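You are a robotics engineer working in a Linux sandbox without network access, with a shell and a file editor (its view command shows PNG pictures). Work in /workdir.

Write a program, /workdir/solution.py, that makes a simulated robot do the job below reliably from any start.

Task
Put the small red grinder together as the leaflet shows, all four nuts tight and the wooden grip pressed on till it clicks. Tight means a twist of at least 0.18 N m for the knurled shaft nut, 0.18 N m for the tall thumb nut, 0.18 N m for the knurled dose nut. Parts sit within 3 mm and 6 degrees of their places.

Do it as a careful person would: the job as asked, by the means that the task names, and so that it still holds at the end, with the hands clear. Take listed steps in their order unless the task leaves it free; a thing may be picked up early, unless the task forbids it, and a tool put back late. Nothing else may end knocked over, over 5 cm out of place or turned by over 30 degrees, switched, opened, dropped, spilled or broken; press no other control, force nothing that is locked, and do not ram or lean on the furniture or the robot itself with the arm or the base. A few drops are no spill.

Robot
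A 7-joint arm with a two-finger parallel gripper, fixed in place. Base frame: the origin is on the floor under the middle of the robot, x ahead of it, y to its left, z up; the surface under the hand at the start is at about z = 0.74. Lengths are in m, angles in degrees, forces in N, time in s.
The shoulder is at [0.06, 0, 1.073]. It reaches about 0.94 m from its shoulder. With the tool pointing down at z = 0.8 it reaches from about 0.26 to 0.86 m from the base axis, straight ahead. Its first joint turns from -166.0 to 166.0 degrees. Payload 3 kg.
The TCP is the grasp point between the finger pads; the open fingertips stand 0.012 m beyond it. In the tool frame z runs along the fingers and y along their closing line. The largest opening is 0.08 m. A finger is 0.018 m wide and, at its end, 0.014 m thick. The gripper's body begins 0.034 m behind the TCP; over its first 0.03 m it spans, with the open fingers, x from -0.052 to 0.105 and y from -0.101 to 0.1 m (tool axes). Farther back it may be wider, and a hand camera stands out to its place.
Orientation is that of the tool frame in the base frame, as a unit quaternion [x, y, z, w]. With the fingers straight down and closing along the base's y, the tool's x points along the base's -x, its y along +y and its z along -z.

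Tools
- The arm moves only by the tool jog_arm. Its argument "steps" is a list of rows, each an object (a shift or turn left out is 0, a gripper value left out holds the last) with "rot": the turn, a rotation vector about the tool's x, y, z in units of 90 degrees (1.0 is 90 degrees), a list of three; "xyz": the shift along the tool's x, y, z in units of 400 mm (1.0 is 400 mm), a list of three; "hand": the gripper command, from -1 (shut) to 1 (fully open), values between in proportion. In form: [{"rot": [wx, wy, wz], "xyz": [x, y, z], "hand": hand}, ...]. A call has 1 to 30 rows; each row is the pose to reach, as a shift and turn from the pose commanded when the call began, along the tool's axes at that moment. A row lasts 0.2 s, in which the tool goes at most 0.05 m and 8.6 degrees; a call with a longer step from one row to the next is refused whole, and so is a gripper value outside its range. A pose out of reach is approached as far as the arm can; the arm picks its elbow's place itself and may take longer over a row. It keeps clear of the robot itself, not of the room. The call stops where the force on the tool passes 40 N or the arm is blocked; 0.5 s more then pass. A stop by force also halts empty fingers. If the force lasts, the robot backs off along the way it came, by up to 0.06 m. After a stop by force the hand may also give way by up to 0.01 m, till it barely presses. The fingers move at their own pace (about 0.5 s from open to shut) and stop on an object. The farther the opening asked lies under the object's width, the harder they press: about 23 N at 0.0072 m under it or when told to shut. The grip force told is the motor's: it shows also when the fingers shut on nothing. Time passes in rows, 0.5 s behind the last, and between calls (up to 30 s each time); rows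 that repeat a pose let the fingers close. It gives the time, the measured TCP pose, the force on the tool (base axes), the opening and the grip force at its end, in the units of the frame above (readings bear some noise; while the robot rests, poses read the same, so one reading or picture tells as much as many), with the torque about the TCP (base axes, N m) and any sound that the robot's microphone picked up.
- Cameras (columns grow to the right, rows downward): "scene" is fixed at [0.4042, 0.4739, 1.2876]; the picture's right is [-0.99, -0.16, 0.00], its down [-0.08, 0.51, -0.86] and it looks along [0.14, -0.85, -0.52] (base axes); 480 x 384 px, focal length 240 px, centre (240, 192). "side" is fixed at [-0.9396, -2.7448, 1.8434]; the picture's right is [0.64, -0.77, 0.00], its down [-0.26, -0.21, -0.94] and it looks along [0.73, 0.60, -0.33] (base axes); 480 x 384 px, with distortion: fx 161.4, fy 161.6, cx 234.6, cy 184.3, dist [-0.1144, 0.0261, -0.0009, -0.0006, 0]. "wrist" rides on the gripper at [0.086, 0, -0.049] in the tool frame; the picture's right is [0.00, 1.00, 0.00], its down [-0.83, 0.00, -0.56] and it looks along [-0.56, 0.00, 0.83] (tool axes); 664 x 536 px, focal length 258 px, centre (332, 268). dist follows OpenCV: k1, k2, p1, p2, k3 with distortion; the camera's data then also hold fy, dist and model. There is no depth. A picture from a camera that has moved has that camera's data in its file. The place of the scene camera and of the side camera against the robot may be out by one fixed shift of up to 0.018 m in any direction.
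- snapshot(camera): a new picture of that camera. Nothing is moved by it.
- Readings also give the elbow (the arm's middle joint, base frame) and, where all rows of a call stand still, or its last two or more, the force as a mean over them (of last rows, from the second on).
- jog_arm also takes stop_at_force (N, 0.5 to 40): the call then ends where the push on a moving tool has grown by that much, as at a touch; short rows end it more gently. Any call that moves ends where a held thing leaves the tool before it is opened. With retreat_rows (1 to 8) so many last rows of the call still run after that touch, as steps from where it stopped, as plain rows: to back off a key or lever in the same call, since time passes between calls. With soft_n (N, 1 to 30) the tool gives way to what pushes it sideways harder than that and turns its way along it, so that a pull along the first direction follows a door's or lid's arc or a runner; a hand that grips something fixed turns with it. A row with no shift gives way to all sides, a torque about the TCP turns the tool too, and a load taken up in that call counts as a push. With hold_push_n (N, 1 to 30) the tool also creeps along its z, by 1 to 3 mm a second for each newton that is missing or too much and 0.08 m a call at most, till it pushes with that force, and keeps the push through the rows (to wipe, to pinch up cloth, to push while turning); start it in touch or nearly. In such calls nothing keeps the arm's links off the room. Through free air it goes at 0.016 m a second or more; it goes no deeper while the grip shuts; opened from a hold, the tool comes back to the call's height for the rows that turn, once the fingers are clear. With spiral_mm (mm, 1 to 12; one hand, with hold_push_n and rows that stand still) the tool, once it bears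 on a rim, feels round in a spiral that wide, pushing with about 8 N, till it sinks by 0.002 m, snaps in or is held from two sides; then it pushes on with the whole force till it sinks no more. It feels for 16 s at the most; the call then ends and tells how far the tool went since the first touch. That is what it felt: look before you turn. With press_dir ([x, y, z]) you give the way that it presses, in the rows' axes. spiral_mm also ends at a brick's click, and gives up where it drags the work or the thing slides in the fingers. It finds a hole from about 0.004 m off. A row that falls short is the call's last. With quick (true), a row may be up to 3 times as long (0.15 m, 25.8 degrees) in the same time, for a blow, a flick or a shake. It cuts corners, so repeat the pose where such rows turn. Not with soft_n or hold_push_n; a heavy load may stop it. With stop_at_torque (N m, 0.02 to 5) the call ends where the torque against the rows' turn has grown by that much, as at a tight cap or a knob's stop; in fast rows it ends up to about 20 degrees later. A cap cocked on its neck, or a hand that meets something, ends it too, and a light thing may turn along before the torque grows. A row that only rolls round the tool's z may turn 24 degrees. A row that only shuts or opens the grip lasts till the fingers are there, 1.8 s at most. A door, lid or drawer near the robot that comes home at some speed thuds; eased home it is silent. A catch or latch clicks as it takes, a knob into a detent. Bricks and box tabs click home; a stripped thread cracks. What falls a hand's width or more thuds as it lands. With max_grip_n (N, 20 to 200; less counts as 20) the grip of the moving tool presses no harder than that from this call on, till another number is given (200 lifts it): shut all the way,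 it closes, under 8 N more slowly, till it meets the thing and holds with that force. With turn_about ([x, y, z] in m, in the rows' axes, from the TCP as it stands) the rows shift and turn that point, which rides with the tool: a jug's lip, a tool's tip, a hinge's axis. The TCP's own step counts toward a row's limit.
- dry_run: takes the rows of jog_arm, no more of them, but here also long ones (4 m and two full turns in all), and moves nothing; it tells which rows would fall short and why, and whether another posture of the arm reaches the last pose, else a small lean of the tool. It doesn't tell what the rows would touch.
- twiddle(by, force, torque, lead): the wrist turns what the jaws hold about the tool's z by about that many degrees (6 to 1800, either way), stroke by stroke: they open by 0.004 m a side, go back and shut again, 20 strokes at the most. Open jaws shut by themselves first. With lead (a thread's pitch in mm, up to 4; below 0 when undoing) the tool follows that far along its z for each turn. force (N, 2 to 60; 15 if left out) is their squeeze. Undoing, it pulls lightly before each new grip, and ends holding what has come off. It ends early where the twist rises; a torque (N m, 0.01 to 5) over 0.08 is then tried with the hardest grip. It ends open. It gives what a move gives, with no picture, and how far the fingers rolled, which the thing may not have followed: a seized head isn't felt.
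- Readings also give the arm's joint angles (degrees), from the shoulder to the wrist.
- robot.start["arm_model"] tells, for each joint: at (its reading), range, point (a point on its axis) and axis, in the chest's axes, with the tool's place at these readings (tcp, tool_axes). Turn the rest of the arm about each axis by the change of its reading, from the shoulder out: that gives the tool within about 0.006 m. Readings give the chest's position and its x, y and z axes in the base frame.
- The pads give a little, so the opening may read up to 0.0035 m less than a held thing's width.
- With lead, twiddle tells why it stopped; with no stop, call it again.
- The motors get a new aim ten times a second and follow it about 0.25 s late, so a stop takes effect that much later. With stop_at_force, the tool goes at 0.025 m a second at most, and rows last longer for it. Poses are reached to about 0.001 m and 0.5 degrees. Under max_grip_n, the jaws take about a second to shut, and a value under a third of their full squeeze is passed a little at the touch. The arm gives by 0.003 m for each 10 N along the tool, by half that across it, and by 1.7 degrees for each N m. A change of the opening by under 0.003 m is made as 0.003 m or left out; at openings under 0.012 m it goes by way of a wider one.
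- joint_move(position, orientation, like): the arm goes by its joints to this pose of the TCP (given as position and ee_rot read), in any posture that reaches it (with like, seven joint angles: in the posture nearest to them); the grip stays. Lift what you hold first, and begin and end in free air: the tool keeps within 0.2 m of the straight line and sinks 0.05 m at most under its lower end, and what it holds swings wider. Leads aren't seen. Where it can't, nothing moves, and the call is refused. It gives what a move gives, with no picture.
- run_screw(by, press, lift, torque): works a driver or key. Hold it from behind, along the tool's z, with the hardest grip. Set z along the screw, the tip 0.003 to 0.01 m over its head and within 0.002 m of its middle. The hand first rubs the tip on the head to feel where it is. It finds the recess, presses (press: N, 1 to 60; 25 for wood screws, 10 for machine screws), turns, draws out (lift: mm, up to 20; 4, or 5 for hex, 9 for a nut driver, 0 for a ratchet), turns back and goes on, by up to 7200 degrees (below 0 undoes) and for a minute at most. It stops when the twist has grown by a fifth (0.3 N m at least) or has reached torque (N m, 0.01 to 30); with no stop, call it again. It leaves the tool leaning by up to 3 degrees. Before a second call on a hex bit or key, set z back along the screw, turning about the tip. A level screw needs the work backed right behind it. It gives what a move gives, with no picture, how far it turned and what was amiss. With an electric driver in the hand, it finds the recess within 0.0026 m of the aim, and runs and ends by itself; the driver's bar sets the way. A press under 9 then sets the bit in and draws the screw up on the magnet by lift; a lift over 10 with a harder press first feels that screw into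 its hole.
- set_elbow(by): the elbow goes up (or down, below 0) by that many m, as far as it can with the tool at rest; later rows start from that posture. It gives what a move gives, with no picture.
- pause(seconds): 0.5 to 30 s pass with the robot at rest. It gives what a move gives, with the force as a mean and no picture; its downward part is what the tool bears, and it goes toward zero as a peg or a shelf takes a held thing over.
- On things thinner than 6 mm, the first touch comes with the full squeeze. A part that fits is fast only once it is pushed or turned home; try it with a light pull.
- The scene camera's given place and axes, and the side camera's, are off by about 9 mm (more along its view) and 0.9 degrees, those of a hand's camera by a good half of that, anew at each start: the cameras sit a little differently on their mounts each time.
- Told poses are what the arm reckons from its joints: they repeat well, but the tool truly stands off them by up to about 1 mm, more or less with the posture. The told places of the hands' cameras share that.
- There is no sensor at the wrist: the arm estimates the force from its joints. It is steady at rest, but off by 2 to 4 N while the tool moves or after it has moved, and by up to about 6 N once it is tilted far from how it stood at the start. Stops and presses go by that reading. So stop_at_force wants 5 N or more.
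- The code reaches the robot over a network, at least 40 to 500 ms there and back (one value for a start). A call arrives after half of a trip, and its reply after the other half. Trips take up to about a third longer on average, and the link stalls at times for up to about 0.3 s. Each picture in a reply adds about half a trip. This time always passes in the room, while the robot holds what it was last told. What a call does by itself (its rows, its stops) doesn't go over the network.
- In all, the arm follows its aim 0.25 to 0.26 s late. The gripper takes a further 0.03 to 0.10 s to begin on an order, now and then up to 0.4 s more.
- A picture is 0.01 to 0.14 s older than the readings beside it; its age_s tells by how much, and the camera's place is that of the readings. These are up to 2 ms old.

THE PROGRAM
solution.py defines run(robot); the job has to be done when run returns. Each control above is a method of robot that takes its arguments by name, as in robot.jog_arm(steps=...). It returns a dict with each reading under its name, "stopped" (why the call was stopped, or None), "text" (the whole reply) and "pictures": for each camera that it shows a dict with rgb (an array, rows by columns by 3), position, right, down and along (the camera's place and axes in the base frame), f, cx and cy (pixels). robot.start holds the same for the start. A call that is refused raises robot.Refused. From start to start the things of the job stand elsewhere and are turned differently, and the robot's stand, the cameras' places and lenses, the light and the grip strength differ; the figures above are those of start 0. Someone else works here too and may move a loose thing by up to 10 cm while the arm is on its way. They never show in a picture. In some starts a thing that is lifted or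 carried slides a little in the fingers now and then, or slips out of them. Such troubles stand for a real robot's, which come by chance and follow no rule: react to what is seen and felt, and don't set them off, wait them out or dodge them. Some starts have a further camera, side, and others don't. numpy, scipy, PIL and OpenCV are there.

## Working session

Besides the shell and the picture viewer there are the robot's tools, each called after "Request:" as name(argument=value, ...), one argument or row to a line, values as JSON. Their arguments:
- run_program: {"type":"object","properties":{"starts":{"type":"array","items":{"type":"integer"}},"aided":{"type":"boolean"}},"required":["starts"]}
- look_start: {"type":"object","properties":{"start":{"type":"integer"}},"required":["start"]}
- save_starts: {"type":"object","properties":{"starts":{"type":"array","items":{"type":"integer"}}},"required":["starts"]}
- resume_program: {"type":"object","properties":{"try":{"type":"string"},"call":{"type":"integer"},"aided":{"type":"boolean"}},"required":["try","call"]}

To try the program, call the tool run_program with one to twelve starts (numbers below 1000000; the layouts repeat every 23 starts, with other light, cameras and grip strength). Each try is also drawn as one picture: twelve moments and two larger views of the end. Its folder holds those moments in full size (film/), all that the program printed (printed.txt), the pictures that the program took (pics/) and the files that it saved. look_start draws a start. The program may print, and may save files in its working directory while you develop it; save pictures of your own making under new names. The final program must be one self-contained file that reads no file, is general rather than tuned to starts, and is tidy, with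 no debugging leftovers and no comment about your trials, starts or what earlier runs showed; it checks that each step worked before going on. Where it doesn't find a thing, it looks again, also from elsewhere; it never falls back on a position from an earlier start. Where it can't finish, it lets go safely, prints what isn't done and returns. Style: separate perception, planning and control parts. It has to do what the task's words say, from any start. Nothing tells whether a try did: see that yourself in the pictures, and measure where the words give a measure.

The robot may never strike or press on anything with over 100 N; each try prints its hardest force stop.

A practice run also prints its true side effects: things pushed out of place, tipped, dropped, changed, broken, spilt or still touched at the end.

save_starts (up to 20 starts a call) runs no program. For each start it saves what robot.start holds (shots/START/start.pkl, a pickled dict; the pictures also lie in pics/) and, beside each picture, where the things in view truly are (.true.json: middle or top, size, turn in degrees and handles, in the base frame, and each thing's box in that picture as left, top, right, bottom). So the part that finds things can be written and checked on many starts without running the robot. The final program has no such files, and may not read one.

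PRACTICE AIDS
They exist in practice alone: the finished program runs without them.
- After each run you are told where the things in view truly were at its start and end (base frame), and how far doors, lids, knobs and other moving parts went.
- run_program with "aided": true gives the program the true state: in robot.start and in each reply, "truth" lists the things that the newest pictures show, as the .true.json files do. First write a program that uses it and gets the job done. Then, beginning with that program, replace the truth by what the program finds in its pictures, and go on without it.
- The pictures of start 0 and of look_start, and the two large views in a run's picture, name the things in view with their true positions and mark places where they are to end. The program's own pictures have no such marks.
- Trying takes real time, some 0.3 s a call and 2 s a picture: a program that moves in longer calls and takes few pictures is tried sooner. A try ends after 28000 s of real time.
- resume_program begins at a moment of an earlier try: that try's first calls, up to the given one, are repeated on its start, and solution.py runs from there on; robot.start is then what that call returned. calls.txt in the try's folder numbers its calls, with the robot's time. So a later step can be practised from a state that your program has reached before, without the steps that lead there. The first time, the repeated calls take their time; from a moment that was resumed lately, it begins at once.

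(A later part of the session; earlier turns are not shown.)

```bash
cd /workdir && sed -n 330,604p src/f_plan.py
```

```text
def pair(picks, places, limit=np.inf):
    """The cheapest way to take a thing from one of the picks to one of the places without letting go."""
    costs, best = picks[0].grasps.costs, None
    for pick, place in itertools.product(picks, places) if picks[0].lifts else ():
        bounds = costs + pick.costs.min(axis=1) + place.costs.min(axis=1)
        order = np.argsort(bounds)
        for rows in np.array_split(order, 1 + pick.costs.size // 150):
            rows = rows[bounds[rows] < limit]
            if not len(rows):
                break
            rows = [row for row, first in zip(rows, pick.best(rows))
                    if first and costs[row] + first.cost + place.costs[row].min() < limit]
            for row, first, last in zip(rows, pick.best(rows), place.best(rows)):
                if last and costs[row] + first.cost + last.cost < limit:
                    best = Transfer(costs[row] + first.cost + last.cost, first, last)
                    limit = best.cost
    return best


def raised(tool, height):
    """The tool's pose lifted, if need be, till the fingertips are at that height."""
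    return shifted(tool, max(0.0, height - apply(tool, finger_points(30 * MM))[:, 2].min()) * Z)


def gaze(target, distance, azimuth, lean):
    """A camera that looks at the target, leaning from straight down toward the azimuth."""
    rotation = turn(Z * azimuth) @ turn(-Y * lean) @ np.array([Y, X, -Z])
    return frame(target - distance * rotation[:, 2], rotation)


class Planner:
    """Chooses grasps, places to look from and ways between them."""

    def __init__(self, chain):
        self.chain = chain
        self.shunned = []

    def seats(self, others, step, body, grasps):
        """The sites at which a step's part may be let go: on its seat or, where that is too tight, just above."""
        return [Site(self.chain, others, Thing(step.kind, shifted(step.landing(body), drop * Z)), grasps,
                     tuple(body[:3, :3] @ corner for corner in way), drop / (2.5 * MM))
                for drop in step.drops for way in step.ways]

    def spare_spot(self, others, thing):
        """The spot on the table that is farthest from other things and still in easy reach."""
        relief, body = Room(others.things + [thing]).whole, next(other for other in others.things if other.kind is BODY)
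        spots = apply(body.pose, np.mgrid[-140:200:4, -500:501:4, 0:1].reshape(3, -1).T * MM)
        free, lofty = (cv2.distanceTransform(np.uint8(relief.layers[0] < top), cv2.DIST_L2, 5).ravel()[relief.cells(spots.T)]
                       * relief.cell for top in (0, TABLE + 40 * MM))
        reach = np.linalg.norm((spots - self.chain.shoulder)[:, :2], axis=1)
        merits = (np.minimum(free, thing.shape.span + max(0.06, 2 * thing.shape.high[2])) + 0.4 * np.minimum(lofty, 0.15)
                  - 30 * (reach - 0.55) ** 4 - 0.02 * np.linalg.norm(spots - thing.middle, axis=1))
        return spots[merits.argmax()]

    def spare_places(self, others, thing, grasps):
        """Sites on a spare spot, with the thing turned every way in which it can rest."""
        spot = self.spare_spot(others, thing)
        rests = [(0, 0.0), (90, 0.0), (102, 0.5), (115, 1.5)] if thing.kind.rolls else [(0, 0.0)]
        return [Site(self.chain, others, Thing(thing.kind, frame(spot, turn(Z * yaw * DEG)) @ thing.kind.resting(rest)),
                     grasps, (), cost)
                for rest, cost in rests for yaw in (range(0, 360, 45) if rest or thing.kind.folds else [0])]

    def tipped_places(self, others, thing, grasps):
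        """Sites on or just over a spare spot for a thing that is held one way; the more upright it ends, the cheaper."""
        spot, sites = self.spare_spot(others, thing), []
        for (rotation, cost), drop, yaw in itertools.product(
                releases(thing.kind, grasps.poses[0, 0]), (0, 5 * MM, 10 * MM, 16 * MM), range(0, 360, 45)):
            pose = frame(spot + drop * Z, turn(Z * yaw * DEG)) @ thing.kind.grounded(rotation)
            sites.append(Site(self.chain, others, Thing(thing.kind, pose), grasps, (), 3 + drop / (4 * MM) + cost))
        return sites

    def picks(self, others, thing, grasps):
        """The sites at which the thing can be picked up. Grasps like those that have failed there cost more."""
        sites = [Site(self.chain, others, version, grasps) for version in thing.versions()]
        for site, tool in itertools.product(sites, self.shunned):
            if np.linalg.norm(tool[:3, 3] - thing.middle) < thing.shape.span + 10 * MM:
                site.costs += 3 * np.exp(-((site.tools - tool)[..., :3, :3] ** 2).sum(axis=(2, 3)) / 0.4)
        return sites

    def placing(self, sites):
        """The best access at any of the sites, for a thing that is already held."""
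        best = None
        for site in sorted(sites, key=lambda site: site.costs.min()):
            if site.costs.min() < (best.cost if best else np.inf):
                best = min(filter(None, [best, *site.best([0])]), key=lambda access: access.cost, default=None)
        return best

    def transfer(self, room, thing, step, body):
        """The next move that brings the thing to the step's seat, and whether it ends there.

        If it cannot go there at once, it is put down elsewhere to be gripped anew, or a neighbour is put aside.
        """
        others, grasps = room.without(thing), fitting_grasps(thing.kind)
        picks, seats = self.picks(others, thing, grasps), self.seats(others, step, body, grasps)
        direct = pair(picks, seats)
        if direct and direct.cost < 11:
            return direct, True
        move = self.freeing(room, thing, grasps) or self.detour(others, picks, seats, direct.cost + 3 if direct else np.inf)
        if not move and not (direct and direct.cost < 16) and tilt(thing.pose) > 10 * DEG:
            move = self.righting(others, thing)
        if not move and not direct:
            move = self.clearing(room, thing)
        return (move, False) if move else (direct, True)

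    def detour(self, others, picks, seats, limit):
        """The best move to a spare place from which the thing can go on to its seat."""
        best, thing, grasps = None, picks[0].thing, picks[0].grasps
        for place in self.spare_places(others, thing, grasps):
            first = pair(picks, [place], limit)
            if first:
                settled = Thing(thing.kind, thing.kind.settled(place.thing.pose))
                second = pair(self.picks(others, settled, grasps), seats, min(limit - first.cost, 11))
                if second:
                    best, limit = first, 0.85 * (first.cost + second.cost)
        return best

    def righting(self, others, thing):
        """A move that turns a fallen thing as far toward upright as the hand can, and lets it tip the rest of the way."""
        grasps, picks, best = turning_grasps(thing.kind), [], None
        for site in self.picks(others, thing, grasps):
            rows = np.flatnonzero(np.isfinite(site.costs.min(axis=1)))
            picks += [(grasps.costs[row] + pick.cost, pick) for row, pick in zip(rows, site.best(rows)) if pick]
        picks.sort(key=lambda entry: entry[0] + min(cost for _, cost in releases(thing.kind, entry[1].grasp)))
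        for cost, pick in picks[:12]:
            place = self.placing(self.tipped_places(others, thing, Grasps(thing.kind, [(pick.grasp, pick.width, 0.0)])))
            if place and tilt(place.thing.pose) < max(tilt(thing.pose) - 30 * DEG, 10 * DEG):
                best = min(filter(None, [best, Transfer(cost + place.cost, pick, place)]), key=lambda move: move.cost)
        return best

    def clearing(self, room, thing):
        """A move that takes a thing from a tight corner into the open as it lies, by any pinch that will hold."""
        others, best = room.without(thing), None
        spot, choices = self.spare_spot(others, thing), [turning_grasps(thing.kind)]
        choices += [slanting_grasps(thing.kind)] if thing.lying and thing.shape.span < 40 * MM else []
        rests = [frame(spot, turn(Z * yaw * DEG)) @ thing.kind.grounded(thing.pose[:3, :3]) for yaw in range(0, 360, 45)]
        for grasps in choices:
            places = [Site(self.chain, others, Thing(thing.kind, rest), grasps, ()) for rest in rests]
            best = pair(self.picks(others, thing, grasps), places, best.cost if best else np.inf) or best
        return best or next(filter(None, (self.freeing(room, thing, grasps) for grasps in choices)), None)

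    def aside(self, room, thing, grasps, limit=np.inf):
        others = room.without(thing)
        return pair(self.picks(others, thing, grasps), self.spare_places(others, thing, grasps), limit)

    def freeing(self, room, thing, grasps):
        """A move that takes away a loose neighbour that is in the way."""
        points, effort = thing.points(), self.effort(room.things, thing, grasps)
        gaps = {other: other.shape.distance(apply(inverse(other.pose), points)).min() - (other.high[2] - TABLE)
                for other in room.things if other.loose and other is not thing}
        near = [other for other in sorted(gaps, key=gaps.get) if gaps[other] < 0.06]
        for gone in [[other] for other in near] + [near] * (len(near) > 1):
            if self.effort([other for other in room.things if other not in gone], thing, grasps) < effort - 2:
                for other in gone:
                    move = self.aside(room, other, fitting_grasps(other.kind), 12)
                    if move:
                        return move
        return None

    def effort(self, things, thing, grasps=None, limit=12):
        """The least cost of getting at the thing among the others, up to a limit."""
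        sites = self.picks(Room(things).without(thing), thing, grasps or fitting_grasps(thing.kind))
        there_and_back = pair(sites, sites, 2 * limit)
        return there_and_back.pick.cost if there_and_back else limit

    def walled_in(self, room, thing, earlier, body):
        """Whether the parts of the earlier steps, once fitted, will be in the arm's way to the thing."""
        fixed = [other for other in room.things if not other.loose]
        later = self.effort(fixed + [Thing(step.kind, body @ step.seat) for step in earlier], thing)
        return later > 4 and later > self.effort(fixed, thing) + 1.5

    def vantage(self, room, joints, mount, points, distance, earlier=(), leans=(34, 22, 46, 10, 58)):
        """A tool pose and posture from which the camera sees the points, from another side than the earlier views."""
        target = points.mean(axis=0)
        choices = list(itertools.product((1, 1.2, 1.45, 1.8), range(len(leans)), np.arange(0, 360, 20) * DEG))
        cameras = np.array([gaze(target, scale * distance, azimuth, leans[rank] * DEG) for scale, rank, azimuth in choices])
        tools = cameras @ inverse(mount.true)
        postures, slack = self.chain.solve(tools)
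        moving = placed(tools, np.vstack([HAND_POINTS, finger_points(0.08)]))
        costs = (np.array([3 * (scale - 1) + 0.25 * rank for scale, rank, _ in choices])
                 + self.chain.strain(postures, slack) + 0.2 * np.abs(postures - joints).max(axis=1)
                 + 3 * room.crowding(self.chain.links(postures)))
        costs[~room.whole.clears(moving, 24) | (moving[2].min(axis=1) < max(room.floor, TABLE + 0.1) + 20 * MM)] = np.inf
        for view in earlier:
            angle = np.arccos(np.clip(cameras[:, :3, 2] @ unit(target - view.camera[:3, 3]), -1, 1))
            costs += 4 * np.maximum(0, 1 - angle / (55 * DEG))
        screens = [(thing.shape, thing.pose) for thing in room.things if thing.high[2] > points[:, 2].min() + 20 * MM]
        best, limit = None, np.inf
        for index in np.argsort(costs):
            if costs[index] >= limit:
                break
            cost = costs[index] + 6 * screened(points, cameras[index, :3, 3], screens).mean()
            if cost < limit:
                best, limit = (tools[index], postures[index]), cost - 0.2
        return best

    def stance(self, room, strokes, opening):
        """Of some strokes (lists of tool poses), the one with the most room and ease, with its first posture."""
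        tools = np.vstack(strokes)
        postures, slack = self.chain.solve(tools)
        near = room.about(tools[0, :3, 3])
        costs = (self.chain.strain(postures, slack) + room.crowding(self.chain.links(postures))
                 + near.crowding(placed(tools, HAND_POINTS), HAND_MARGINS)
                 + near.crowding(placed(tools, finger_points(opening)), FINGER_MARGINS)).reshape(len(strokes), -1).sum(axis=1)
        if costs.min() == np.inf:
            return None
        return strokes[costs.argmin()], postures[costs.argmin() * len(strokes[0])]

    def swing(self, room, first, last, moving, margin, lowest):
        """The tool's poses as the joints go from one posture to another; None if things or a least height are in the way."""
        postures = np.linspace(first, last, 2 + int(np.abs(last - first).max() / (1.5 * DEG)))
        arc = self.chain.forward(postures)[0]
        points = placed(arc, moving)
        free = points[2].min() > lowest and room.whole.clears(points, margin).all()
        return arc if free and room.crowding(self.chain.links(postures)).max() < 1.5 + 30 / margin ** 2 else None

    def climb(self, room, tool, joints, height, moving):
        """The poses by which the tool gets up to a height, and the posture there.

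        It rises straight as far as that is easy for the arm, and then at a slant toward easier reach.
        """
        rise = max(0.0, height - tool[2, 3])
        straight = np.array([shifted(tool, share * rise * Z) for share in np.linspace(0, 1, 2 + int(rise / 0.025))])
        postures, slack = self.chain.solve(straight, joints)
        easy = (slack > np.clip(slack[0] - DEG, 0, 6 * DEG)) & (postures[:, 3] < 158 * DEG)
        top = np.argmin(np.r_[easy[1:], False])
        if top == len(straight) - 1:
            return straight[top:], postures[top]
        outward = (tool[:3, 3] - self.chain.shoulder) * [1, 1, 0]
        easier = heading(outward) + np.pi * (np.linalg.norm(outward) > 0.5)
        further, ends = self.chain.solve(np.array([
            shifted(straight[-1], shift * level(easier + side * DEG))
            for shift in (0.03, 0.06, 0.1, 0.16, 0.24) for side in (0, 30, -30, 60, -60)]), postures[top])
        for posture in further[self.chain.ease(further, ends) > 6 * DEG]:
            arc = self.swing(room, postures[top], posture, moving, 4, room.floor)
            if arc is not None:
                return np.vstack([straight[top:top + 1], arc[1:]]), posture
        top = np.argmin(np.r_[(slack[1:] >= 0) & (postures[1:, 3] < 173 * DEG), False])
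        return straight[top:top + 1], postures[top]

    def skim(self, room, postures, moving, ends):
        """The tool's poses for the postures, lowered as far as things, the arm and the heights of the two ends allow."""
        arc = self.chain.forward(postures)[0]
        most = np.maximum(0, room.headroom(placed(arc, moving)))
        most[[0, -1]] = np.minimum(most[[0, -1]], arc[[0, -1], 2, 3] - ends)
        drops, easy = np.zeros(len(arc)), np.ones(len(arc), bool)
        for share in (0.25, 0.5, 0.75, 1):
            joints, slack = self.chain.solve(np.array([shifted(pose, -share * drop * Z) for pose, drop in zip(arc, most)]), postures)
            easy &= self.chain.strain(joints, slack) + room.crowding(self.chain.links(joints)) < 4
            easy &= (self.chain.ease(joints, slack) > 5 * DEG) & (joints[:, 5] > 10 * DEG)
            drops[easy] = share * most[easy]
        along = np.cumsum([0] + [max(shift, 0.2 * swing) for shift, swing in map(apart, arc, arc[1:])])
        drops = (drops + 1.2 * np.maximum(0, np.abs(along - along[:, None]) - 15 * MM)).min(axis=1)
        return np.array([shifted(pose, -max(0.0, drop) * Z) for pose, drop in zip(arc, drops)])

    def route(self, room, start, joints, goal, goal_joints, carried, low):
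        """Legs of tool poses from start to goal: up, across as the joints swing, and down.

        carried are the points of the fingers and of what they hold, in the tool's frame. On the way across they
        stay above all that is loose, since it may have been moved. A low way spares what slips a deep fall.
        """
        moving = np.vstack([HAND_POINTS, carried])
        lowest = max(room.floor, TABLE + 0.1) + 15 * MM
        for height in np.arange(min(start[2, 3], goal[2, 3]), TABLE + 0.6, 0.02):
            if all(placed(tool[None], moving)[2].min() + max(0.0, height - tool[2, 3]) > lowest for tool in (start, goal)):
                rising, first = self.climb(room, start, joints, height, moving)
                sinking, last = self.climb(room, goal, goal_joints, height, moving)
                arc = self.swing(room, first, last, moving, 16, lowest)
                if arc is not None:
                    if low:
                        ends = [tool[2, 3] if len(way) == 1 else way[-1][2, 3] for tool, way in ((start, rising), (goal, sinking))]
                        arc = self.skim(room, np.linspace(first, last, len(arc)), moving, ends)
                    way = np.vstack([rising[:-1], arc, sinking[:-1][::-1]])
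                    return [way[:1], way[1:], goal[None]]
        return None
```

```bash
cd /workdir && cat src/g_arm.py src/h_hand.py
```

```text
# ======================================================================================
# Control
# ======================================================================================

class Setback(Exception):
    """Something went otherwise than planned."""


class Impasse(Setback):
    """A setback that trying again will hardly overcome."""


class Arm:
    """The robot's controls in terms of poses."""

    def __init__(self, robot):
        self.robot = robot
        self.reading = robot.start
        self.aim = self.pose
        self.chain = Chain(robot.start)
        self.mount = Mount()
        self.sounds = []

    @property
    def pose(self):
        return frame(self.reading["position"], Rotation.from_quat(self.reading["ee_rot"]).as_matrix())

    @property
    def joints(self):
        """The joint angles; of the two sets for the shoulder that give this posture, the usual one."""
        joints = np.radians(self.reading["joint angles"])
        if self.flipped:
            joints[:3] = wrap(joints[0] + np.pi), -joints[1], wrap(joints[2] + np.pi)
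        return joints

    @property
    def flipped(self):
        return abs(self.reading["joint angles"][2]) > 100

    @property
    def opening(self):
        return self.reading["opening"]

    @property
    def halted(self):
        return bool(self.reading["stopped"]) or self.said("out of reach")

    def said(self, words):
        return words in self.reading["text"]

    def call(self, control, **arguments):
        try:
            self.reading = getattr(self.robot, control)(**arguments)
        except self.robot.Refused as refusal:
            raise Setback(f"{control} was refused: {refusal}") from refusal
        self.sounds += [self.reading["heard"]] if self.reading.get("heard") else []

    def reckon(self, aim):
        """Keeps track of the commanded pose, which the readings give only with some play."""
        lost = self.halted or self.said("commanded pose is now the measured") or apart(aim, self.pose)[0] > 12 * MM
        self.aim = self.pose if lost else between(aim, self.pose, [0.5])[0]

    def follow(self, legs, step=35 * MM, **guards):
        """Takes the tool through the poses of each leg, resting between legs; tells whether nothing stopped it."""
        way = [self.aim]
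        for leg in legs:
            poses = np.array([way[-1], *leg])
            moves = [apart(first, second) for first, second in zip(poses, poses[1:])]
            rows = np.r_[0, np.cumsum([max(shift / step, swing / (7 * DEG)) + 1e-9 for shift, swing in moves])]
            if rows[-1] * step > 0.05 * MM:
                way += [way[-1]] * 2 * (len(way) > 1)
                for place in np.interp(np.linspace(0, rows[-1], int(rows[-1]) + 2)[1:], rows, np.arange(len(rows))):
                    index = min(int(place), len(leg) - 1)
                    way.append(between(poses[index], poses[index + 1], [place - index])[0])
        for first in range(1, len(way), 30):
            poses = np.array(way[first:first + 30])
            rows = [{"xyz": (move[:3, 3] / 0.4).tolist(), "rot": (turn_vector(move) / (90 * DEG)).tolist()}
                    for move in inverse(self.aim) @ poses]
            self.call("jog_arm", steps=rows, **guards)
            self.reckon(poses[-1])
            if self.halted:
                return False
        return True

    def raise_elbow(self, joints):
        """Brings the elbow, which drifts sideways as the tool moves, back up to where that posture has it."""
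        postures, slack = self.chain.solve(self.aim[None], joints)
        planned, now = self.chain.forward(np.array([postures[0], self.joints]))[1][:, 3]
        if slack[0] > 0 and np.linalg.norm(planned - now) > 60 * MM and planned[2] > now[2] + 5 * MM:
            self.call("set_elbow", by=float(planned[2] - now[2]))
            self.reckon(self.aim)

    def take_posture(self, joints):
        self.call("joint_move", position=self.aim[:3, 3].tolist(), like=np.degrees(joints).tolist(),
                  orientation=Rotation.from_matrix(self.aim[:3, :3]).as_quat().tolist())
        self.reckon(self.aim)

    def feel(self, goal, force=6.0, step=4 * MM, play=2 * MM):
        """Moves slowly and straight toward the goal till something is in the way; tells whether it got there.

        The force is only estimated, so a touch counts once it has been felt twice.
        """
        left = apart(self.pose, goal)[0]
        while not self.follow([[goal]], step, stop_at_force=force):
            before, left = left, apart(self.pose, goal)[0]
            if not 3 * MM < left < before - 2.5 * MM or self.said("left the tool"):
                break
        return apart(self.pose, goal)[0] < play

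    def search_hole(self, force):
        """Presses down and feels round in a spiral."""
        self.call("jog_arm", steps=[{}] * 3, hold_push_n=force, spiral_mm=4, press_dir=(-self.aim[2, :3]).tolist())
        self.aim = self.pose

    def twiddle(self, angle):
        """Turns a nut along its thread; tells whether it came to be tight."""
        self.call("twiddle", by=angle, force=20, torque=0.3, lead=np.sign(angle) * PITCH / MM)
        self.aim = self.pose
        return self.said("torque asked for")

    def spread(self, opening):
        self.call("jog_arm", steps=[{"hand": float(np.clip(opening / (40 * MM) - 1, -1, 1))}])

    def rest(self):
        self.call("pause", seconds=0.5)
        self.reckon(self.aim)

    def look(self):
        self.rest()
        return View(self.robot.snapshot(camera="wrist")["pictures"]["wrist"], self.pose, self.opening, self.mount)


class Worker:
    """Moves about the table, looks at things, picks them up and puts them down."""

    def __init__(self, robot):
        self.arm = Arm(robot)
        self.planner = Planner(self.arm.chain)
        self.bench = None
        self.load = None
        self.grasp = None
        self.given_up = []
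        self.first_view = View(robot.start["pictures"]["wrist"], self.arm.pose, self.arm.opening, self.arm.mount)
        azimuths = heading(self.arm.pose[:3, 3]) + np.radians([0, 40, -40, -80, 80])
        self.lookouts = itertools.cycle([None] + [reach * level(azimuth) + (TABLE + 0.1) * Z
                                                  for reach in (0.62, 0.5, 0.75) for azimuth in azimuths])

    @property
    def room(self):
        """Till the table has been surveyed, the hand stays above all that may stand on it."""
        if self.bench and self.bench.surveyed:
            return Room(self.bench.things)
        return Room(self.bench.things if self.bench else [], TABLE + 0.27)

    @property
    def carried(self):
        return Thing(self.load.kind, self.arm.pose @ self.load.pose)

    # Moving

    def travel(self, goal, joints):
        """Goes to a pose by a free way. Near things it rises and sinks by feel."""
        arm, room, carried = self.arm, self.room, finger_points(round(self.arm.opening, 3))
        if self.load:
            carried = np.vstack([carried, apply(self.load.pose, self.load.shape.skin(6 * MM))])
        wishes = goal, joints, carried, bool(self.load) and not self.bench.missing
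        legs = (self.planner.route(room, arm.aim, arm.joints, *wishes)
                or self.planner.route(Room(room.things), arm.aim, arm.chain.solve(arm.aim[None])[0][0], *wishes))
        if legs is None:
            self.leave((), min(arm.aim[2, 3] + 0.08, TABLE + 0.35))
            raise Setback("there is no free way")
        ends = placed(np.array([arm.aim, goal]), np.vstack([HAND_POINTS, carried]))
        hemmed_in, tight = ~room.whole.clears(ends, 10) | [False, ends[2, 1].min() < TABLE + 0.1]
        arrived = (not hemmed_in or arm.feel(legs[0][0], 12, 5 * MM)) and arm.follow(legs[:2])
        self.check_load()
        if arrived:
            self.mind_elbow(room, joints)
        if arrived and apart(arm.aim, goal)[0] > 1.5 * MM:
            arrived = arm.feel(goal, 8, 5 * MM) if tight else arm.follow(legs[2:])
            self.check_load()
        if not arrived or apart(arm.pose, goal)[0] > 6 * MM:
            raise Setback("the arm was stopped on its way")

    def mind_elbow(self, room, joints):
        """Undoes the elbow's drift from a planned posture, and does so exactly where the forearm will be short of room."""
        arm, chain = self.arm, self.arm.chain
        arm.raise_elbow(joints)
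        drifted = chain.solve(chain.forward(joints[None])[0], arm.joints)[0]
        planned, feared = room.crowding(chain.links(np.vstack([joints, drifted])))
        posture = chain.solve(arm.aim[None], joints)[0][0]
        if feared > max(3.5, planned + 0.5) and np.abs(posture - arm.joints).max() < 35 * DEG and not arm.flipped:
            arm.take_posture(posture)

    def unwind(self):
        """If the shoulder or the forearm has swung round, sets it right, high above everything."""
        arm = self.arm
        if arm.flipped or abs(arm.joints[4]) > 95 * DEG:
            try:
                self.upright(0.5 * level(heading(arm.pose[:3, 3])) + (TABLE + 0.42) * Z, arm.opening, 0)
            except Setback:
                self.leave((), TABLE + 0.4)
            if arm.pose[2, 3] > TABLE + 0.38:
                arm.take_posture(arm.chain.solve(arm.pose[None])[0][0])

    def check_load(self):
        if self.load and abs(self.arm.opening - self.load.opening) > min(5 * MM, self.load.opening / 2):
            raise Setback(f"the {self.load.kind.name} has slipped")

    def leave(self, way, height):
        """Draws the tool out by the corners of a way, then up till the fingers are so high."""
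        start = self.arm.aim
        for corner in way:
            self.arm.feel(shifted(start, corner), 12)
        self.arm.feel(raised(self.arm.aim, height), 12)

    # Looking

    def views(self, points, distance, count=1, earlier=(), **wishes):
        """Pictures of the points from so many sides."""
        views = []
        for _ in range(count):
            stance = self.planner.vantage(self.room, self.arm.joints, self.arm.mount, points, distance,
                                          [*earlier, *views], **wishes)
            if stance:
                self.travel(*stance)
                views.append(self.arm.look())
        return views

    def explore(self):
        """Finds the grinder, calibrates the camera on it and surveys the table; tells whether the grinder was seen."""
        self.bench, self.arm.mount.error = None, np.eye(4)
        lookout = next(self.lookouts)
        views = [self.first_view] if lookout is None else self.views(lookout[None], 0.4)
        body = find_body(views[0]) if views else None
        if body is None:
            return False
        bench = self.bench = Bench(body)
        views = self.views(apply(body, np.array([[45, 0, 190]]) * MM), 0.2, 6)
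        if bench.calibrate(views) < 0.55:
            raise Setback("the grinder does not show clearly")
        views += self.survey()
        bench.things += find_easels(bench.body.pose, views) + [Thing(NEXT_TABLE, bench.body.pose)]
        bench.search(views, 0.5)
        bench.search(views, 0.3)
        bench.surveyed = True
        return True

    def survey(self, distance=0.38, leans=(22, 34, 10, 46)):
        patch = np.array(list(itertools.product((-60, 0, 60), (-80, 0, 80), [5])))
        places = ([(180, y, 0) for y in range(-450, 451, 225)] + [(-50, y, 0) for y in (420, 180)]
                  + [(-150, 0, 0)] + [(-50, y, 0) for y in (-180, -420)])
        return [view for place in places for view in
                self.views(apply(self.bench.body.pose, (patch + place) * MM), distance, leans=leans)]

    def seek(self):
        """Looks for whatever is missing: where it was lost, then all over the table, then once more from other sides."""
        bench, views = self.bench, []
        rounds = [(bench.clue, lambda: self.scan(bench.clue), 0.5)] * (bench.clue is not None)
        rounds += [(None, lambda: self.survey(0.3), 0.42), (None, lambda: self.survey(0.3, (46, 34, 58, 22)), 0.33)]
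        for about, look, least in rounds:
            wanted = [kind for kind in bench.missing if kind not in self.given_up]
            if not wanted:
                break
            bench.surveyed = bench.fallen.isdisjoint(wanted)
            try:
                views = look() + views[:10]
            finally:
                bench.surveyed = True
            bench.search(views[:10], 0.5, about)
            for kind in wanted:
                if kind.holds and kind in bench.missing:
                    self.rummage(kind, views, least)
        bench.search(views, 0.3)
        bench.clue, self.given_up = None, list(bench.missing)

    def scan(self, about):
        """Views of the table about a point, and of the grinder if a thing has fallen near it."""
        bench = self.bench
        views = self.views(about * [1, 1, 0] + np.array([0.08 * level(angle) + (TABLE + 0.01) * Z for angle in range(6)]), 0.3, 3)
        grinder = apply(bench.body.pose, np.array([(0, 0, 150), (112, 0, 110), (150, 0, 20), (100, 90, 5), (100, -90, 5)]) * MM)
        if not bench.surveyed and np.linalg.norm((grinder - about)[:, :2], axis=1).min() < 0.15:
            views += self.views(grinder, 0.26, 5, leans=(34, 46, 22, 58, 10))
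        return views

    def rummage(self, kind, views, least):
        """Has a close look wherever the views suggest that a thing lies, any way up, till it is found."""
        bench = self.bench
        for suspect in Rummage(bench.body.pose, views, kind, bench.things).suspects():
            bench.things.append(suspect)
            try:
                close = self.views(suspect.points(), 0.15 + 1.5 * kind.shape.span, 3)
            finally:
                bench.things.remove(suspect)
            score, pose = Rummage(bench.body.pose, close, kind, bench.things).match(suspect.middle)
            if score > least:
                return bench.add(kind, pose)

    def examine(self, points, distance, count):
        """Has a close look at a place on the table, and at the loose things around it."""
        views = self.views(points, distance, count)
        if not self.bench.review(views, points.mean(axis=0)):
            raise Setback("something is not where it was")
        return views

    # Handling

    def pick(self, access, views):
        """Grips a thing that the views show and lifts it a little."""
        arm, planned = self.arm, access.thing
        thing = min(self.bench.loose(planned.kind), key=lambda other: np.linalg.norm(other.middle - planned.middle))
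        name, back, clear = thing.kind.name, (0, *access.open_way)[-1], thing.high[2] + 25 * MM
        self.planner.shunned.append(planned.pose @ access.grasp)
        arm.spread(access.opening)
        self.travel(raised(shifted(planned.pose @ access.grasp, back), clear), access.joints)
        view = arm.look()
        there = all(self.bench.confirm(thing, some) is not False for some in ([view], views + [view]))
        pose = min((version.pose for version in thing.versions()), key=lambda pose: apart(pose, planned.pose)[1])
        if not there or np.greater(apart(pose, planned.pose), (5 * MM, 8 * DEG)).any():
            self.planner.shunned.pop()
            raise Setback(f"the {name} is not where it was")
        tool = pose @ access.grasp
        arm.follow([[raised(shifted(tool, back), clear - 8 * MM)]])
        try:
            if not all(arm.feel(shifted(tool, corner), step=3 * MM) for corner in (*access.open_way, 0)):
                raise Setback(f"something is in the way to the {name}")
            if arm.reading["stopped"]:
                arm.follow([[shifted(arm.aim, 0.7 * MM * Z)]])
            arm.spread(0)
            if not max(access.width - 4.5 * MM, 0.7 * MM) < arm.opening < access.width + 2.5 * MM:
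                raise Setback(f"the fingers did not close well on the {name}")
            view = arm.look()
            miss = apply(inverse(tool), view.tool[:3, 3]) * [1, 0, 1]
            self.load, self.grasp = Load(thing.kind, frame(-miss) @ inverse(access.grasp), view), access.grasp
        except Setback:
            arm.spread(access.opening)
            self.leave(access.open_way, clear)
            raise
        self.planner.shunned.pop()
        self.bench.things.remove(thing)
        start = arm.aim
        for corner in (*access.held_way, (0, *access.held_way)[-1] + 25 * MM * Z):
            arm.feel(shifted(start, corner), 12)
            self.check_load()

    def replan(self, sites):
        """The best access for the load as it now sits in the fingers; sites gives the places for some grasps."""
        self.grasp = inverse(self.load.pose)
        access = self.planner.placing(sites(Grasps(self.load.kind, [(self.grasp, self.load.opening + MM, 0.0)])))
        if access is None:
            raise Setback(f"the {self.load.kind.name} cannot be placed as it is held")
        return access

    def bring(self, access, height, sites):
        """Carries the load till its foot is at that height over its place, and looks how it sits in the fingers.

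        Gives the access, chosen anew if the load has slid, the tool's pose at the place, and the view.
        """
        for _ in range(5):
            place = access.thing.pose @ access.grasp @ inverse(self.grasp)
            hover = shifted(place, (0, *access.held_way)[-1])
            self.travel(shifted(hover, max(12 * MM, height - hover[2, 3]) * Z) @ inverse(self.load.pose), access.joints)
            view = self.arm.look()
            if self.load.track(view) < 0.28:
                raise Setback(f"the {self.load.kind.name} has shifted in the fingers")
            if np.less(apart(self.load.pose, inverse(self.grasp)), (2.5 * MM, 3 * DEG)).all():
                return access, place @ inverse(self.load.pose), view
            access = self.replan(sites)
        raise Setback(f"the {self.load.kind.name} keeps sliding in the fingers")

    def release(self, access, thing):
        self.arm.spread(access.opening)
        self.load = None
        self.bench.things.append(thing)
        self.leave(access.open_way, thing.high[2] + 20 * MM)

    def spare_places(self, grasps):
        wishes = self.room, self.carried, grasps
        return self.planner.spare_places(*wishes) + self.planner.tipped_places(*wishes)

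    def set_down(self, access):
        """Puts the load on the table."""
        access, tool, _ = self.bring(access, access.thing.pose[2, 3] + 25 * MM, self.spare_places)
        self.arm.feel(shifted(tool, -2 * MM * Z), 5, 2 * MM)
        self.check_load()
        thing = Thing(self.load.kind, self.load.kind.settled(access.thing.pose), loose=True)
        self.release(access, thing)
        if apart(thing.pose, access.thing.pose)[1] > 26 * DEG or thing.kind in self.bench.fallen:
            self.bench.drop(thing)

    def shift(self, move):
        """Moves a loose thing to a spare place, once that is seen to be still free."""
        self.examine(move.place.thing.points(), 0.28, 1)
        thing = move.pick.thing
        self.pick(move.pick, self.examine(thing.points(), 0.17 + thing.shape.span, 2))
        self.set_down(move.place)

    def holding(self):
        """Whether the load is still between the fingers, once they have had time to close."""
        if self.load:
            self.arm.rest()
        return bool(self.load) and self.arm.opening > 0.7 * MM

    def recover(self):
        """After a setback: frees the hand, and finds again what has been lost."""
        if self.holding():
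            try:
                self.load.opening = self.arm.opening
                self.set_down(self.replan(self.spare_places))
            except Setback as setback:
                print(setback)
                self.put_down_blindly()
        if self.load:
            self.bench.drop(self.carried)
            self.load = None
        self.unwind()
        if self.bench and self.bench.clue is not None:
            self.seek()

    def put_down_blindly(self):
        """Lowers whatever is in the fingers onto a spare spot till it touches, and lets go."""
        arm = self.arm
        if self.holding():
            spot = self.planner.spare_spot(self.room, self.carried)
            tool = self.upright(spot + 15 * MM * Z, arm.opening, 2 * self.load.shape.span)
            arm.feel(tool, 5, 2 * MM)
            arm.spread(arm.opening + 14 * MM)
            self.leave((), TABLE + 0.12)

    def upright(self, point, opening, above):
        """Goes so far above a point with the tool pointing down; gives the tool's pose at the point."""
        strokes = [[frame(point, turn(Z * yaw * DEG) @ leaning(0))] for yaw in range(0, 360, 15)]
        (tool,), joints = self.stance(self.room, strokes, opening)
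        self.travel(shifted(tool, above * Z), joints)
        return tool

    def stance(self, room, strokes, opening):
        stance = self.planner.stance(room, strokes, opening)
        if stance is None:
            raise Setback("there is no room for the hand")
        return stance
```

```bash
cd /workdir && cat src/i_job.py; ls dev; cat dev/build.py; cat dev/spy.py
```

```text
class Fitter(Worker):
    """Does the job: fits the parts one by one, and checks each."""

    def __init__(self, robot):
        super().__init__(robot)
        self.placed = {}
        self.begun = set()
        self.home = set()
        self.tried = set()

    def insert(self, step, access):
        """Lowers the load onto its seat, and lets go of it there."""
        arm, bench, body = self.arm, self.bench, self.bench.body.pose
        entry = (body @ step.seat)[2, 3] + step.entry
        for _ in range(3):
            access, tool, view = self.bring(access, entry + 12 * MM,
                                            lambda grasps: self.planner.seats(self.room, step, body, grasps))
            tool = bench.sighted_body([view], [(self.load.shape, view.tool @ self.load.pose)]) @ inverse(body) @ tool
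            depth, dropped = entry - access.thing.pose[2, 3], access.thing.pose[2, 3] > step.landing(body)[2, 3] + MM
            corners = [shifted(tool, corner) for corner in access.held_way[::-1]]
            arm.follow([[shifted((corners + [tool])[0], (depth + 4 * MM) * Z)]])
            goal = shifted(tool, (0 if dropped else -1.5 * MM) * Z)
            passed = list(itertools.takewhile(lambda pose: arm.feel(pose, step=2 * MM, play=4.5 * MM), corners + [goal]))
            self.check_load()
            if arm.pose[2, 3] - tool[2, 3] > 2.5 * MM and not corners:
                arm.search_hole(8)
                self.check_load()
                arm.feel(frame(np.r_[arm.aim[:2, 3], goal[2, 3]], goal[:3, :3]), step=2 * MM)
            if arm.pose[2, 3] - tool[2, 3] < max(2.5 * MM, depth - 12 * MM) and np.linalg.norm((arm.pose - tool)[:2, 3]) < 6 * MM:
                return self.leave_on_seat(step, access)
            for pose in passed[::-1]:
                arm.feel(pose, 12)
        self.planner.shunned.append(tool)
        raise Setback(f"the {step.kind.name} does not go in")

    def leave_on_seat(self, step, access):
        self.placed[step] = Thing(step.kind, step.landing(self.bench.body.pose))
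        self.release(access, self.placed[step])

    def sits(self, part, step, finished):
        """Looks whether the part is in its place on the grinder. If it is not, it counts as loose or lost.

        A part that spins freely is set straight only once.
        """
        bench, aligned = self.bench, step.keyed or step not in self.tried
        pose = bench.body.pose @ step.seat if finished else step.landing(bench.body.pose)
        self.tried.add(step)
        part.move(pose)
        part.loose, views = False, []
        for count in (2, 1):
            views += self.views(part.points(), 0.13 + part.shape.span, count, views, leans=(46, 34, 58, 22))
            part.move(pose)
            shows = bench.inspect(part, views, step.entry)
            if shows and step.takes(part.pose, pose, finished, aligned):
                part.move(part.pose if step.finish == "push" and not finished else pose)
                return True
        part.loose = True
        if not shows:
            bench.drop(part)
        return False

    def grasp_nut(self, nut):
        """Lowers the open fingers about a nut; tells whether they got there."""
        opening = 2 * nut.shape.high[0] + 12 * MM
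        self.arm.spread(opening)
        return self.arm.feel(self.upright(nut.pose[:3, 3] + (nut.shape.high[2] + 3.5 * MM) * Z, opening, 25 * MM))

    def screw(self, step, nut):
        """Runs a nut down its thread; tells whether it came to be tight."""
        arm, tight, rest = self.arm, False, (nut.pose - self.bench.body.pose @ step.seat)[2, 3]
        if self.grasp_nut(nut):
            start = arm.pose[2, 3]
            for _ in range(5):
                if not tight and start - arm.pose[2, 3] < rest + 2 * MM:
                    tight = arm.twiddle(1800)
            nut.move(shifted(nut.pose, -np.clip(start - arm.pose[2, 3], 0, rest) * Z))
        self.leave((), nut.high[2] + 27 * MM)
        return tight

    def unscrew(self, nut):
        """Undoes a nut that has stuck on its thread."""
        if self.grasp_nut(nut):
            self.arm.twiddle(-1800)
            self.arm.spread(2 * nut.shape.high[0] + 12 * MM)
        self.leave((), nut.high[2] + 27 * MM)

    def press(self, step, part):
        """Presses a part home with the shut fingers; tells whether it has clicked."""
        arm, top = self.arm, (self.bench.body.pose @ step.seat)[2, 3] + part.shape.high[2]
        arm.spread(0)
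        tool = self.upright(np.r_[part.pose[:2, 3], top + 26 * MM], 0, 15 * MM)
        arm.feel(shifted(tool, -15 * MM * Z), step=2 * MM)
        goal = shifted(tool, -25 * MM * Z)
        arm.follow([[goal]], apart(arm.aim, goal)[0] / 29, stop_at_force=30)
        self.leave((), part.high[2] + 20 * MM)
        return bool(arm.sounds)

    def push(self, step, part):
        """Pushes the tray to the end of its rails with the shut fingers; tells whether it got there."""
        arm, body = self.arm, self.bench.body.pose
        strokes, run_up = [], apart(part.pose, body @ step.seat)[0] + 9 * MM
        for place, roll, leans in itertools.product((0, -20, 20), (0, -15, 15, -28, 28), ((0, 10), (0, 18), (10, 25))):
            corner = body @ step.seat @ frame((part.shape.high[0], place * MM, 10 * MM))
            strokes.append([corner @ frame(short * X, turn(X * roll * DEG) @ turn(Y * lean * DEG) @ turn(X * np.pi))
                            @ frame((9 * MM, 0, -12 * MM)) for short, lean in zip((run_up, 0), leans)])
        (start, end), joints = self.stance(self.room.without(part), strokes, 0)
        arm.spread(0)
        self.travel(shifted(start, 25 * MM * Z), joints)
        if arm.feel(start):
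            arm.feel(shifted(end, -8 * MM * body[:3, 0]), 8, 2 * MM)
        home = apart(arm.pose, end)[0] < 6 * MM
        self.leave([12 * MM * body[:3, 0]], part.high[2] + 20 * MM)
        return home

    def deliver(self, step):
        """Brings a step's part to its seat, or does what has to be done first; tells whether it is there."""
        bench, body = self.bench, self.bench.body.pose
        if not bench.loose(step.kind):
            self.given_up = []
            self.seek()
        if not bench.loose(step.kind):
            raise Impasse(f"the {step.kind.name} is not to be seen")
        thing = min(bench.loose(step.kind), key=lambda thing: self.planner.effort(bench.things, thing))
        views = self.examine(thing.points(), 0.17 + thing.shape.span, 2)
        move, direct = self.planner.transfer(self.room, thing, step, body)
        if move is None:
            bench.drop(thing)
            raise Impasse(f"the hand cannot get at the {step.kind.name}")
        if not direct:
            self.shift(move)
            return False
        self.pick(move.pick, views)
        self.arm.sounds.clear()
        try:
            self.insert(step, move.place)
        except Setback:
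            if not self.load or self.holding() or np.linalg.norm((self.carried.pose - step.landing(body))[:2, 3]) > 15 * MM:
                raise
            print(f"the {step.kind.name} has slipped over its seat")
            self.leave_on_seat(step, move.place)
        return True

    def attempt(self, step):
        """Carries a step on from where it was left off; tells whether it is done."""
        if step not in self.placed and not self.deliver(step):
            return False
        part = self.placed[step]
        good = step in self.begun or self.sits(part, step, not step.finish)
        if good and step.finish:
            self.begun.add(step)
            if any(getattr(self, step.finish)(step, part) for _ in range(3)):
                self.home.add(step)
            good = self.sits(part, step, True)
            self.begun.remove(step)
            if not good and step.finish == "screw" and part in self.bench.things:
                self.unscrew(part)
        del self.placed[step]
        if not good:
            self.home.discard(step)
            raise Setback(f"the {step.kind.name} does not sit right")
        self.bench.fitted[step] = part
        return True

    def persist(self, task, tries):
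        """Repeats a task till it tells that it is done, recovering from each setback."""
        while tries > 0:
            try:
                self.recover()
                if task():
                    return True
                tries -= 1
            except (Setback, ValueError, IndexError, cv2.error) as setback:
                print(setback)
                tries -= 6 if isinstance(setback, Impasse) else 1
        return False

    def fit(self, step):
        return self.persist(lambda: self.attempt(step), 18)

    def fetch_early(self):
        """Puts aside a part that could not be reached later, over the parts before it; tells whether none is left."""
        self.seek()
        for index, step in enumerate(STEPS):
            for thing in self.bench.loose(step.kind):
                if self.planner.walled_in(self.room, thing, STEPS[:index], self.bench.body.pose):
                    move = self.planner.aside(self.room, thing, fitting_grasps(thing.kind))
                    if move:
                        self.shift(move)
                        return False
        return True

    def still_sits(self, step):
        """Looks at a fitted part once more, and fits it anew if it has been disturbed."""
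        part = self.bench.fitted.get(step)
        if part and not self.sits(part, step, True):
            del self.bench.fitted[step]
        return step in self.bench.fitted or self.attempt(step)

    def assemble(self):
        """Gives the steps that are not done."""
        if not self.persist(self.explore, 20):
            return STEPS
        self.persist(self.fetch_early, 6)
        if all(self.fit(step) for step in STEPS):
            for step in STEPS:
                if step.kind in OUTERMOST:
                    self.persist(functools.partial(self.still_sits, step), 4)
        self.persist(lambda: True, 3)
        return [step for step in STEPS if step not in self.bench.fitted or step.finish and step not in self.home]


def run(robot):
    for step in Fitter(robot).assemble():
        print(f"not done: the {step.kind.name} is not fitted")
_all.py
arm0.py
ba.py
base.py
body0.pkl
build.py
dims.py
drops.py
e1.py
e2.py
e3.py
e4.py
ed.py
fit_body.py
fit_fing.py
fit_fix.py
fit_parts.py
found0.pkl
found1.pkl
found10.pkl
found11.pkl
found2.pkl
found3.pkl
found4.pkl
found5.pkl
found6.pkl
found7.pkl
found8.pkl
found9.pkl
inject.py
lg.sh
lib.py
refit.py
rum.sh
sb.sh
sheet.py
spy.py
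st.py
t.py
t_body.py
t_cal.py
t_case.py
t_chain.py
t_comp.py
t_fallen.py
t_false.py
t_find.py
t_map.py
t_ortho.py
t_plan.py
t_right.py
t_rum.py
t_samples.py
t_sheet.py
t_show.py
t_track.py
tri.py
trip.py
truth.py
"""build.py [spy] [stop=N] [resume=RUN:STEP] [extra.py]"""
import sys,glob,pickle,base64
src=''.join(open(f).read() for f in sorted(glob.glob('src/*.py')))
for a in sys.argv[1:]:
    if a=='spy': src+='\n\n'+open('dev/spy.py').read()
    elif a.startswith('stop='): src+=f'\nSTOP={a[5:]}\n'
    elif a.startswith('resume='):
        run,step=a[7:].split(':'); S=pickle.load(open(f'runs/{run}/trace.pkl','rb'))['states'][step if step=='end' else int(step)]; S['step']=99 if step=='end' else int(step)
        src+=f'\nimport base64\nRESUME=pickle.loads(base64.b64decode({base64.b64encode(pickle.dumps(S))!r}))\n'; print('resume call',S['n'])
    else: src+='\n\n'+open(a).read()
compile(src,'solution.py','exec')
open('solution.py','w').write(src); print(len(src.splitlines()),'lines')
# ---- development harness (never part of the final file) ----
import pickle,time,traceback,sys as _sys
np.set_printoptions(precision=1,suppress=True,linewidth=200)
LOG=[]; LOADS=[]; REPLIES=[]; STATES={}; F=None
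def log(*a):
    LOG.append(' '.join(map(str,a)))
def B(p): return apply(inverse(F.bench.body.pose),p)*1000 if F.bench else np.array(p)*1000
def lean_of(T): return np.degrees(np.arccos(np.clip(abs(T[2,2]),0,1)))
_SKIP=('time','position','ee_rot','force','ft_torque','opening','grasp_force','joint angles','elbow','chest position','chest axes',"joints allow a turn about the tool's z of",'mean force','stops so far','truth')
class Spy:
    def __init__(s,r,n=0): s.r=r; s.start=r.start; s.Refused=r.Refused; s.n=n; s.truth=None
    def __getattr__(s,name):
        def f(**kw):
            s.n+=1
            try: rep=getattr(s.r,name)(**kw)
            except s.r.Refused as e: log(f'  #{s.n} {name} REFUSED {e}'); REPLIES.append((s.n,name,kw,str(e))); raise
            keep={k:v for k,v in rep.items() if k!='pictures'}
            keep['pictures']={c:{k:v for k,v in p.items() if k!='rgb'} for c,p in (rep.get('pictures') or {}).items()}
            REPLIES.append((s.n,name,kw,keep))
            if name=='snapshot':
                s.truth=rep.get('truth'); log(f'  #{s.n} snap')
            elif name!='pause':
                T=frame(rep['position'],Rotation.from_quat(rep['ee_rot']).as_matrix())
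                extra=[x[:150] for x in rep['text'].split('\n') if x.split(':')[0] not in _SKIP]
                args={k:(len(v) if k=='steps' else round(v,2) if isinstance(v,float) else v) for k,v in kw.items() if k not in ('press_dir','position','orientation','like')}
                hand=kw.get('steps',[{}])[0].get('hand')
                log(f"  #{s.n} {name[:4]}{list(args.values())}{'' if hand is None else ' h%.0f'%((hand+1)*40)} t{rep['time']:.0f} {B(T[:3,3])} l{lean_of(T):.0f} F{np.array(rep['force'])} o{rep['opening']*1000:.1f} g{rep['grasp_force']:.0f} q{np.round(rep['joint angles']).astype(int)}",*extra)
            return rep
        return f
def _wrap(owner,name,before=None,after=None):
    orig=owner[name] if isinstance(owner,dict) else getattr(owner,name)
    def f(*a,**k):
        note=before(*a,**k) if before else None
        t=time.process_time(); r=orig(*a,**k)
        if after: after(r,note,time.process_time()-t,*a,**k)
        return r
    if isinstance(owner,dict): owner[name]=f
    else: setattr(owner,name,f)
def _diff(a,b,R=np.eye(3)): return f"d{R.T@(b[:3,3]-a[:3,3])*1000} r{R.T@turn_vector(b@inverse(a))/DEG}"
def _acc(a):
    T=a.thing.pose@a.grasp; return f"c{a.cost:.1f} lean{lean_of(T):.0f} w{a.width*1000:.0f} o{a.opening*1000:.0f}{'B' if a.open_way else ''}{'S' if a.held_way else ''} t{tilt(a.thing.pose)/DEG:.0f} at{B(a.thing.middle)} q{np.degrees(a.joints).round().astype(int)}"
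def _truth(kind,p):
    names={'spring':'coil spring','shaft nut':'knurled shaft nut','thumb nut':'tall thumb nut','sweeper':'doser sweeper','dose nut':'knurled dose nut','wooden grip':'wooden lever grip','small lid':'small doser lid','hopper':'amber hopper','large lid':'large hopper lid'}
    c=[t for t in F.arm.robot.truth or [] if t['name']==names.get(kind.name,kind.name)]
    if not c: return ''
    t=min(c,key=lambda t:np.linalg.norm(t['centre']-p))
    if np.linalg.norm(t['centre']-p)>0.06: return ''
    return f"TRUTH off{B(t['centre'])-B(p)} tilt{t.get('tilt')} yaw{t['yaw']-90-heading(F.bench.body.pose[:3,0])/DEG:.0f}"
_lk=[0]
_wrap(globals(),'likeness',None,lambda r,n,t,*a,**k:_lk.__setitem__(0,r))
_ms=[0]
_wrap(globals(),'mean_support',None,lambda r,n,t,*a,**k:_ms.append(r))
def _mid(L,v): return apply(v.tool@L.pose,L.shape.middle[2]*Z)
_wrap(Load,'__init__',None,lambda r,n,t,L,kind,pose,v:log(f" grip {kind.name} s{mean_support(L.shape,L.pose,[v.from_tool()]):.2f} n{len(L.imprint.edges[0])} o{v.opening*1000:.1f}",_diff(pose,L.pose),_truth(kind,_mid(L,v))) or LOADS.append((F.arm.robot.n,kind.name,pose,L.pose)))
_wrap(Load,'track',lambda L,v:L.pose,lambda r,n,t,L,v:log(f" track s{r:.2f}",'SLID '+_diff(n,L.pose) if n is not L.pose else '',_truth(L.kind,_mid(L,v))))
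def _trav(r,n,t,f,goal,joints):
    q=f.arm.joints; c=f.room.crowding(f.arm.chain.links(np.array([q,joints])))
    if c[0]>c[1]+1 or abs(q-joints).max()>45*DEG: log(' posture',np.degrees(q).round().astype(int),'planned',np.degrees(joints).round().astype(int),'crowding',c)
_wrap(Worker,'travel',None,_trav)
_wrap(Bench,'calibrate',None,lambda r,n,t,b,v:log(f" calib s{r:.2f} n{len(v)} body",b.body.pose[:3,3]*1000,heading(b.body.pose[:3,0])/DEG,'mount',v[0].mount.error[:3,3]*1000,turn_vector(v[0].mount.error)/DEG))
_wrap(Bench,'search',lambda b,*a:list(b.things),lambda r,n,t,b,v,least,about=None:log(f" search {least} {t:.0f}s found",[f"{x.kind.name}{B(x.middle).round().astype(int)}" for x in b.things if x not in n],'missing',[k.name for k in b.missing]))
_wrap(Bench,'confirm',lambda b,th,v:th.pose,lambda r,n,t,b,th,v:log(f" confirm {th.kind.name} {r} s{_lk[0]:.2f} n{len(v)}",_diff(n,th.pose),_truth(th.kind,apply(th.pose,th.shape.middle[2]*Z))) if r is not None and (len(v)>2 or not r or _lk[0]<.45 or apart(n,th.pose)[0]>3*MM) else None)
_wrap(Bench,'sighted_body',None,lambda r,n,t,b,*a:log(" body",_diff(b.body.pose,r,r[:3,:3])) if apart(b.body.pose,r)[0]>1.2*MM else None)
_wrap(Bench,'inspect',lambda b,p,*a:(p.pose,len(_ms)),lambda r,n,t,b,p,v,rise:log(f" inspect {p.kind.name} s{max(_ms[n[1]:]):.2f}",_diff(n[0],p.pose,b.body.pose[:3,:3]),_truth(p.kind,apply(p.pose,p.shape.middle[2]*Z))))
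_wrap(Planner,'transfer',None,lambda r,n,t,*a:log(f" plan {t:.0f}s",r[0] and f"{r[0].pick.thing.kind.name} {'direct' if r[1] else 'ASIDE'} {r[0].cost:.1f} [{_acc(r[0].pick)}] -> [{_acc(r[0].place)}]"))
_wrap(Rummage,'suspects',None,lambda r,n,t,R:log(f" suspects {R.kind.name} {t:.0f}s",[f"{B(x.middle).round().astype(int)}t{tilt(x.pose)/DEG:.0f}" for x in r]))
_wrap(Rummage,'match',None,lambda r,n,t,R,p:log(f" match s{r[0]:.2f}",r[1] is not None and (B(apply(r[1],R.kind.shape.middle)),f"t{tilt(r[1])/DEG:.0f}",_truth(R.kind,apply(r[1],R.kind.shape.middle)))) if len(R.views)<=3 and r[0]>0.15 else None)
def _pack(t): return t.kind.name,t.pose,t.loose
def _state():
    b=F.bench; return dict(n=F.arm.robot.n,things=[_pack(t) for t in b.things],fitted=[b.things.index(t) for t in b.fitted.values()],missing=[k.name for k in b.missing],aim=F.arm.aim,mount=(F.arm.mount.samples[-9:],F.arm.mount.told,F.arm.mount.error),first=FIRST)
def _step(f,step):
    i=STEPS.index(step); STATES[i]=_state(); log(f"== step {i} {step.kind.name} (call {F.arm.robot.n})"); _save()
    if i>=globals().get('STOP',99): raise SystemExit
_wrap(Fitter,'fit',_step)
_wrap(Fitter,'still_sits',lambda f,s:log('== step 19 recheck',s.kind.name))
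_init=Setback.__init__
_sb=[0]
def _setback(s,*a):
    log(' SETBACK',*a); _init(s,*a); _sb[0]+=1
    if _sb[0]>globals().get('MAXSB',12) or F.arm.robot.n>2200: log('ABORT'); raise SystemExit
Setback.__init__=_setback
def _save():
    open('log.txt','w').write('\n'.join(LOG)+'\n'); pickle.dump(dict(replies=REPLIES,states=STATES,first=FIRST,loads=LOADS),open('trace.pkl','wb'))
def _restore(F,S):
    K={k.name:k for k in globals().values() if isinstance(k,Kind)}
    b=F.bench=Bench(S['things'][0][1]); b.surveyed=True; b.things+=[Thing(K[n],p,l) for n,p,l in S['things'][1:]]; b.fitted={s:b.things[i] for s,i in zip(STEPS,S['fitted'])}; b.missing=[K[n] for n in S['missing']]
    F.arm.aim=S['aim']; F.arm.mount.samples,F.arm.mount.told,F.arm.mount.error=S['mount']
def run(robot):
    global F,FIRST
    S=globals().get('RESUME'); spy=Spy(robot,S['n'] if S else 0)
    FIRST=S['first'] if S else {k:v for k,v in robot.start.items() if k!='pictures'}
    try:
        if S:
            spy.start=dict(FIRST,pictures=robot.start.get('pictures') or {'wrist':dict(f=258,cx=332,cy=268,rgb=np.zeros((536,664,3)),right=X,down=Y,along=Z,position=Z)}); F=Fitter(spy); _restore(F,S); spy.pause(seconds=0.5); F.arm.reading=REPLIES[-1][3]
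            if 'experiment' in globals(): experiment(F)
            else:
                F.explore=lambda:True; F.fetch_early=lambda:True; fit0=F.fit; F.fit=lambda step:fit0(step) if STEPS.index(step)>=S['step'] else True
                [print('not done',s.kind.name) for s in F.assemble()[:1]]
        else:
            F=Fitter(spy); [print('not done',s.kind.name) for s in F.assemble()[:1]]
    except SystemExit: pass
    except Exception: log(traceback.format_exc()); print('CRASH',traceback.format_exc()[-200:])
    try: STATES['end']=_state()
    except Exception: pass
    log('hardest',[r[3].get('stops so far') for r in REPLIES if isinstance(r[3],dict) and 'stops so far' in r[3]][-1:]); _save()

_print=print
def print(*a):
    if a and isinstance(a[0],Exception) and not isinstance(a[0],Setback): _print('ERROR',a[0]); log('ERROR',traceback.format_exc())
    if a and str(a[0]).startswith(('CRASH','not done')): _print(*a); log(*a)
```

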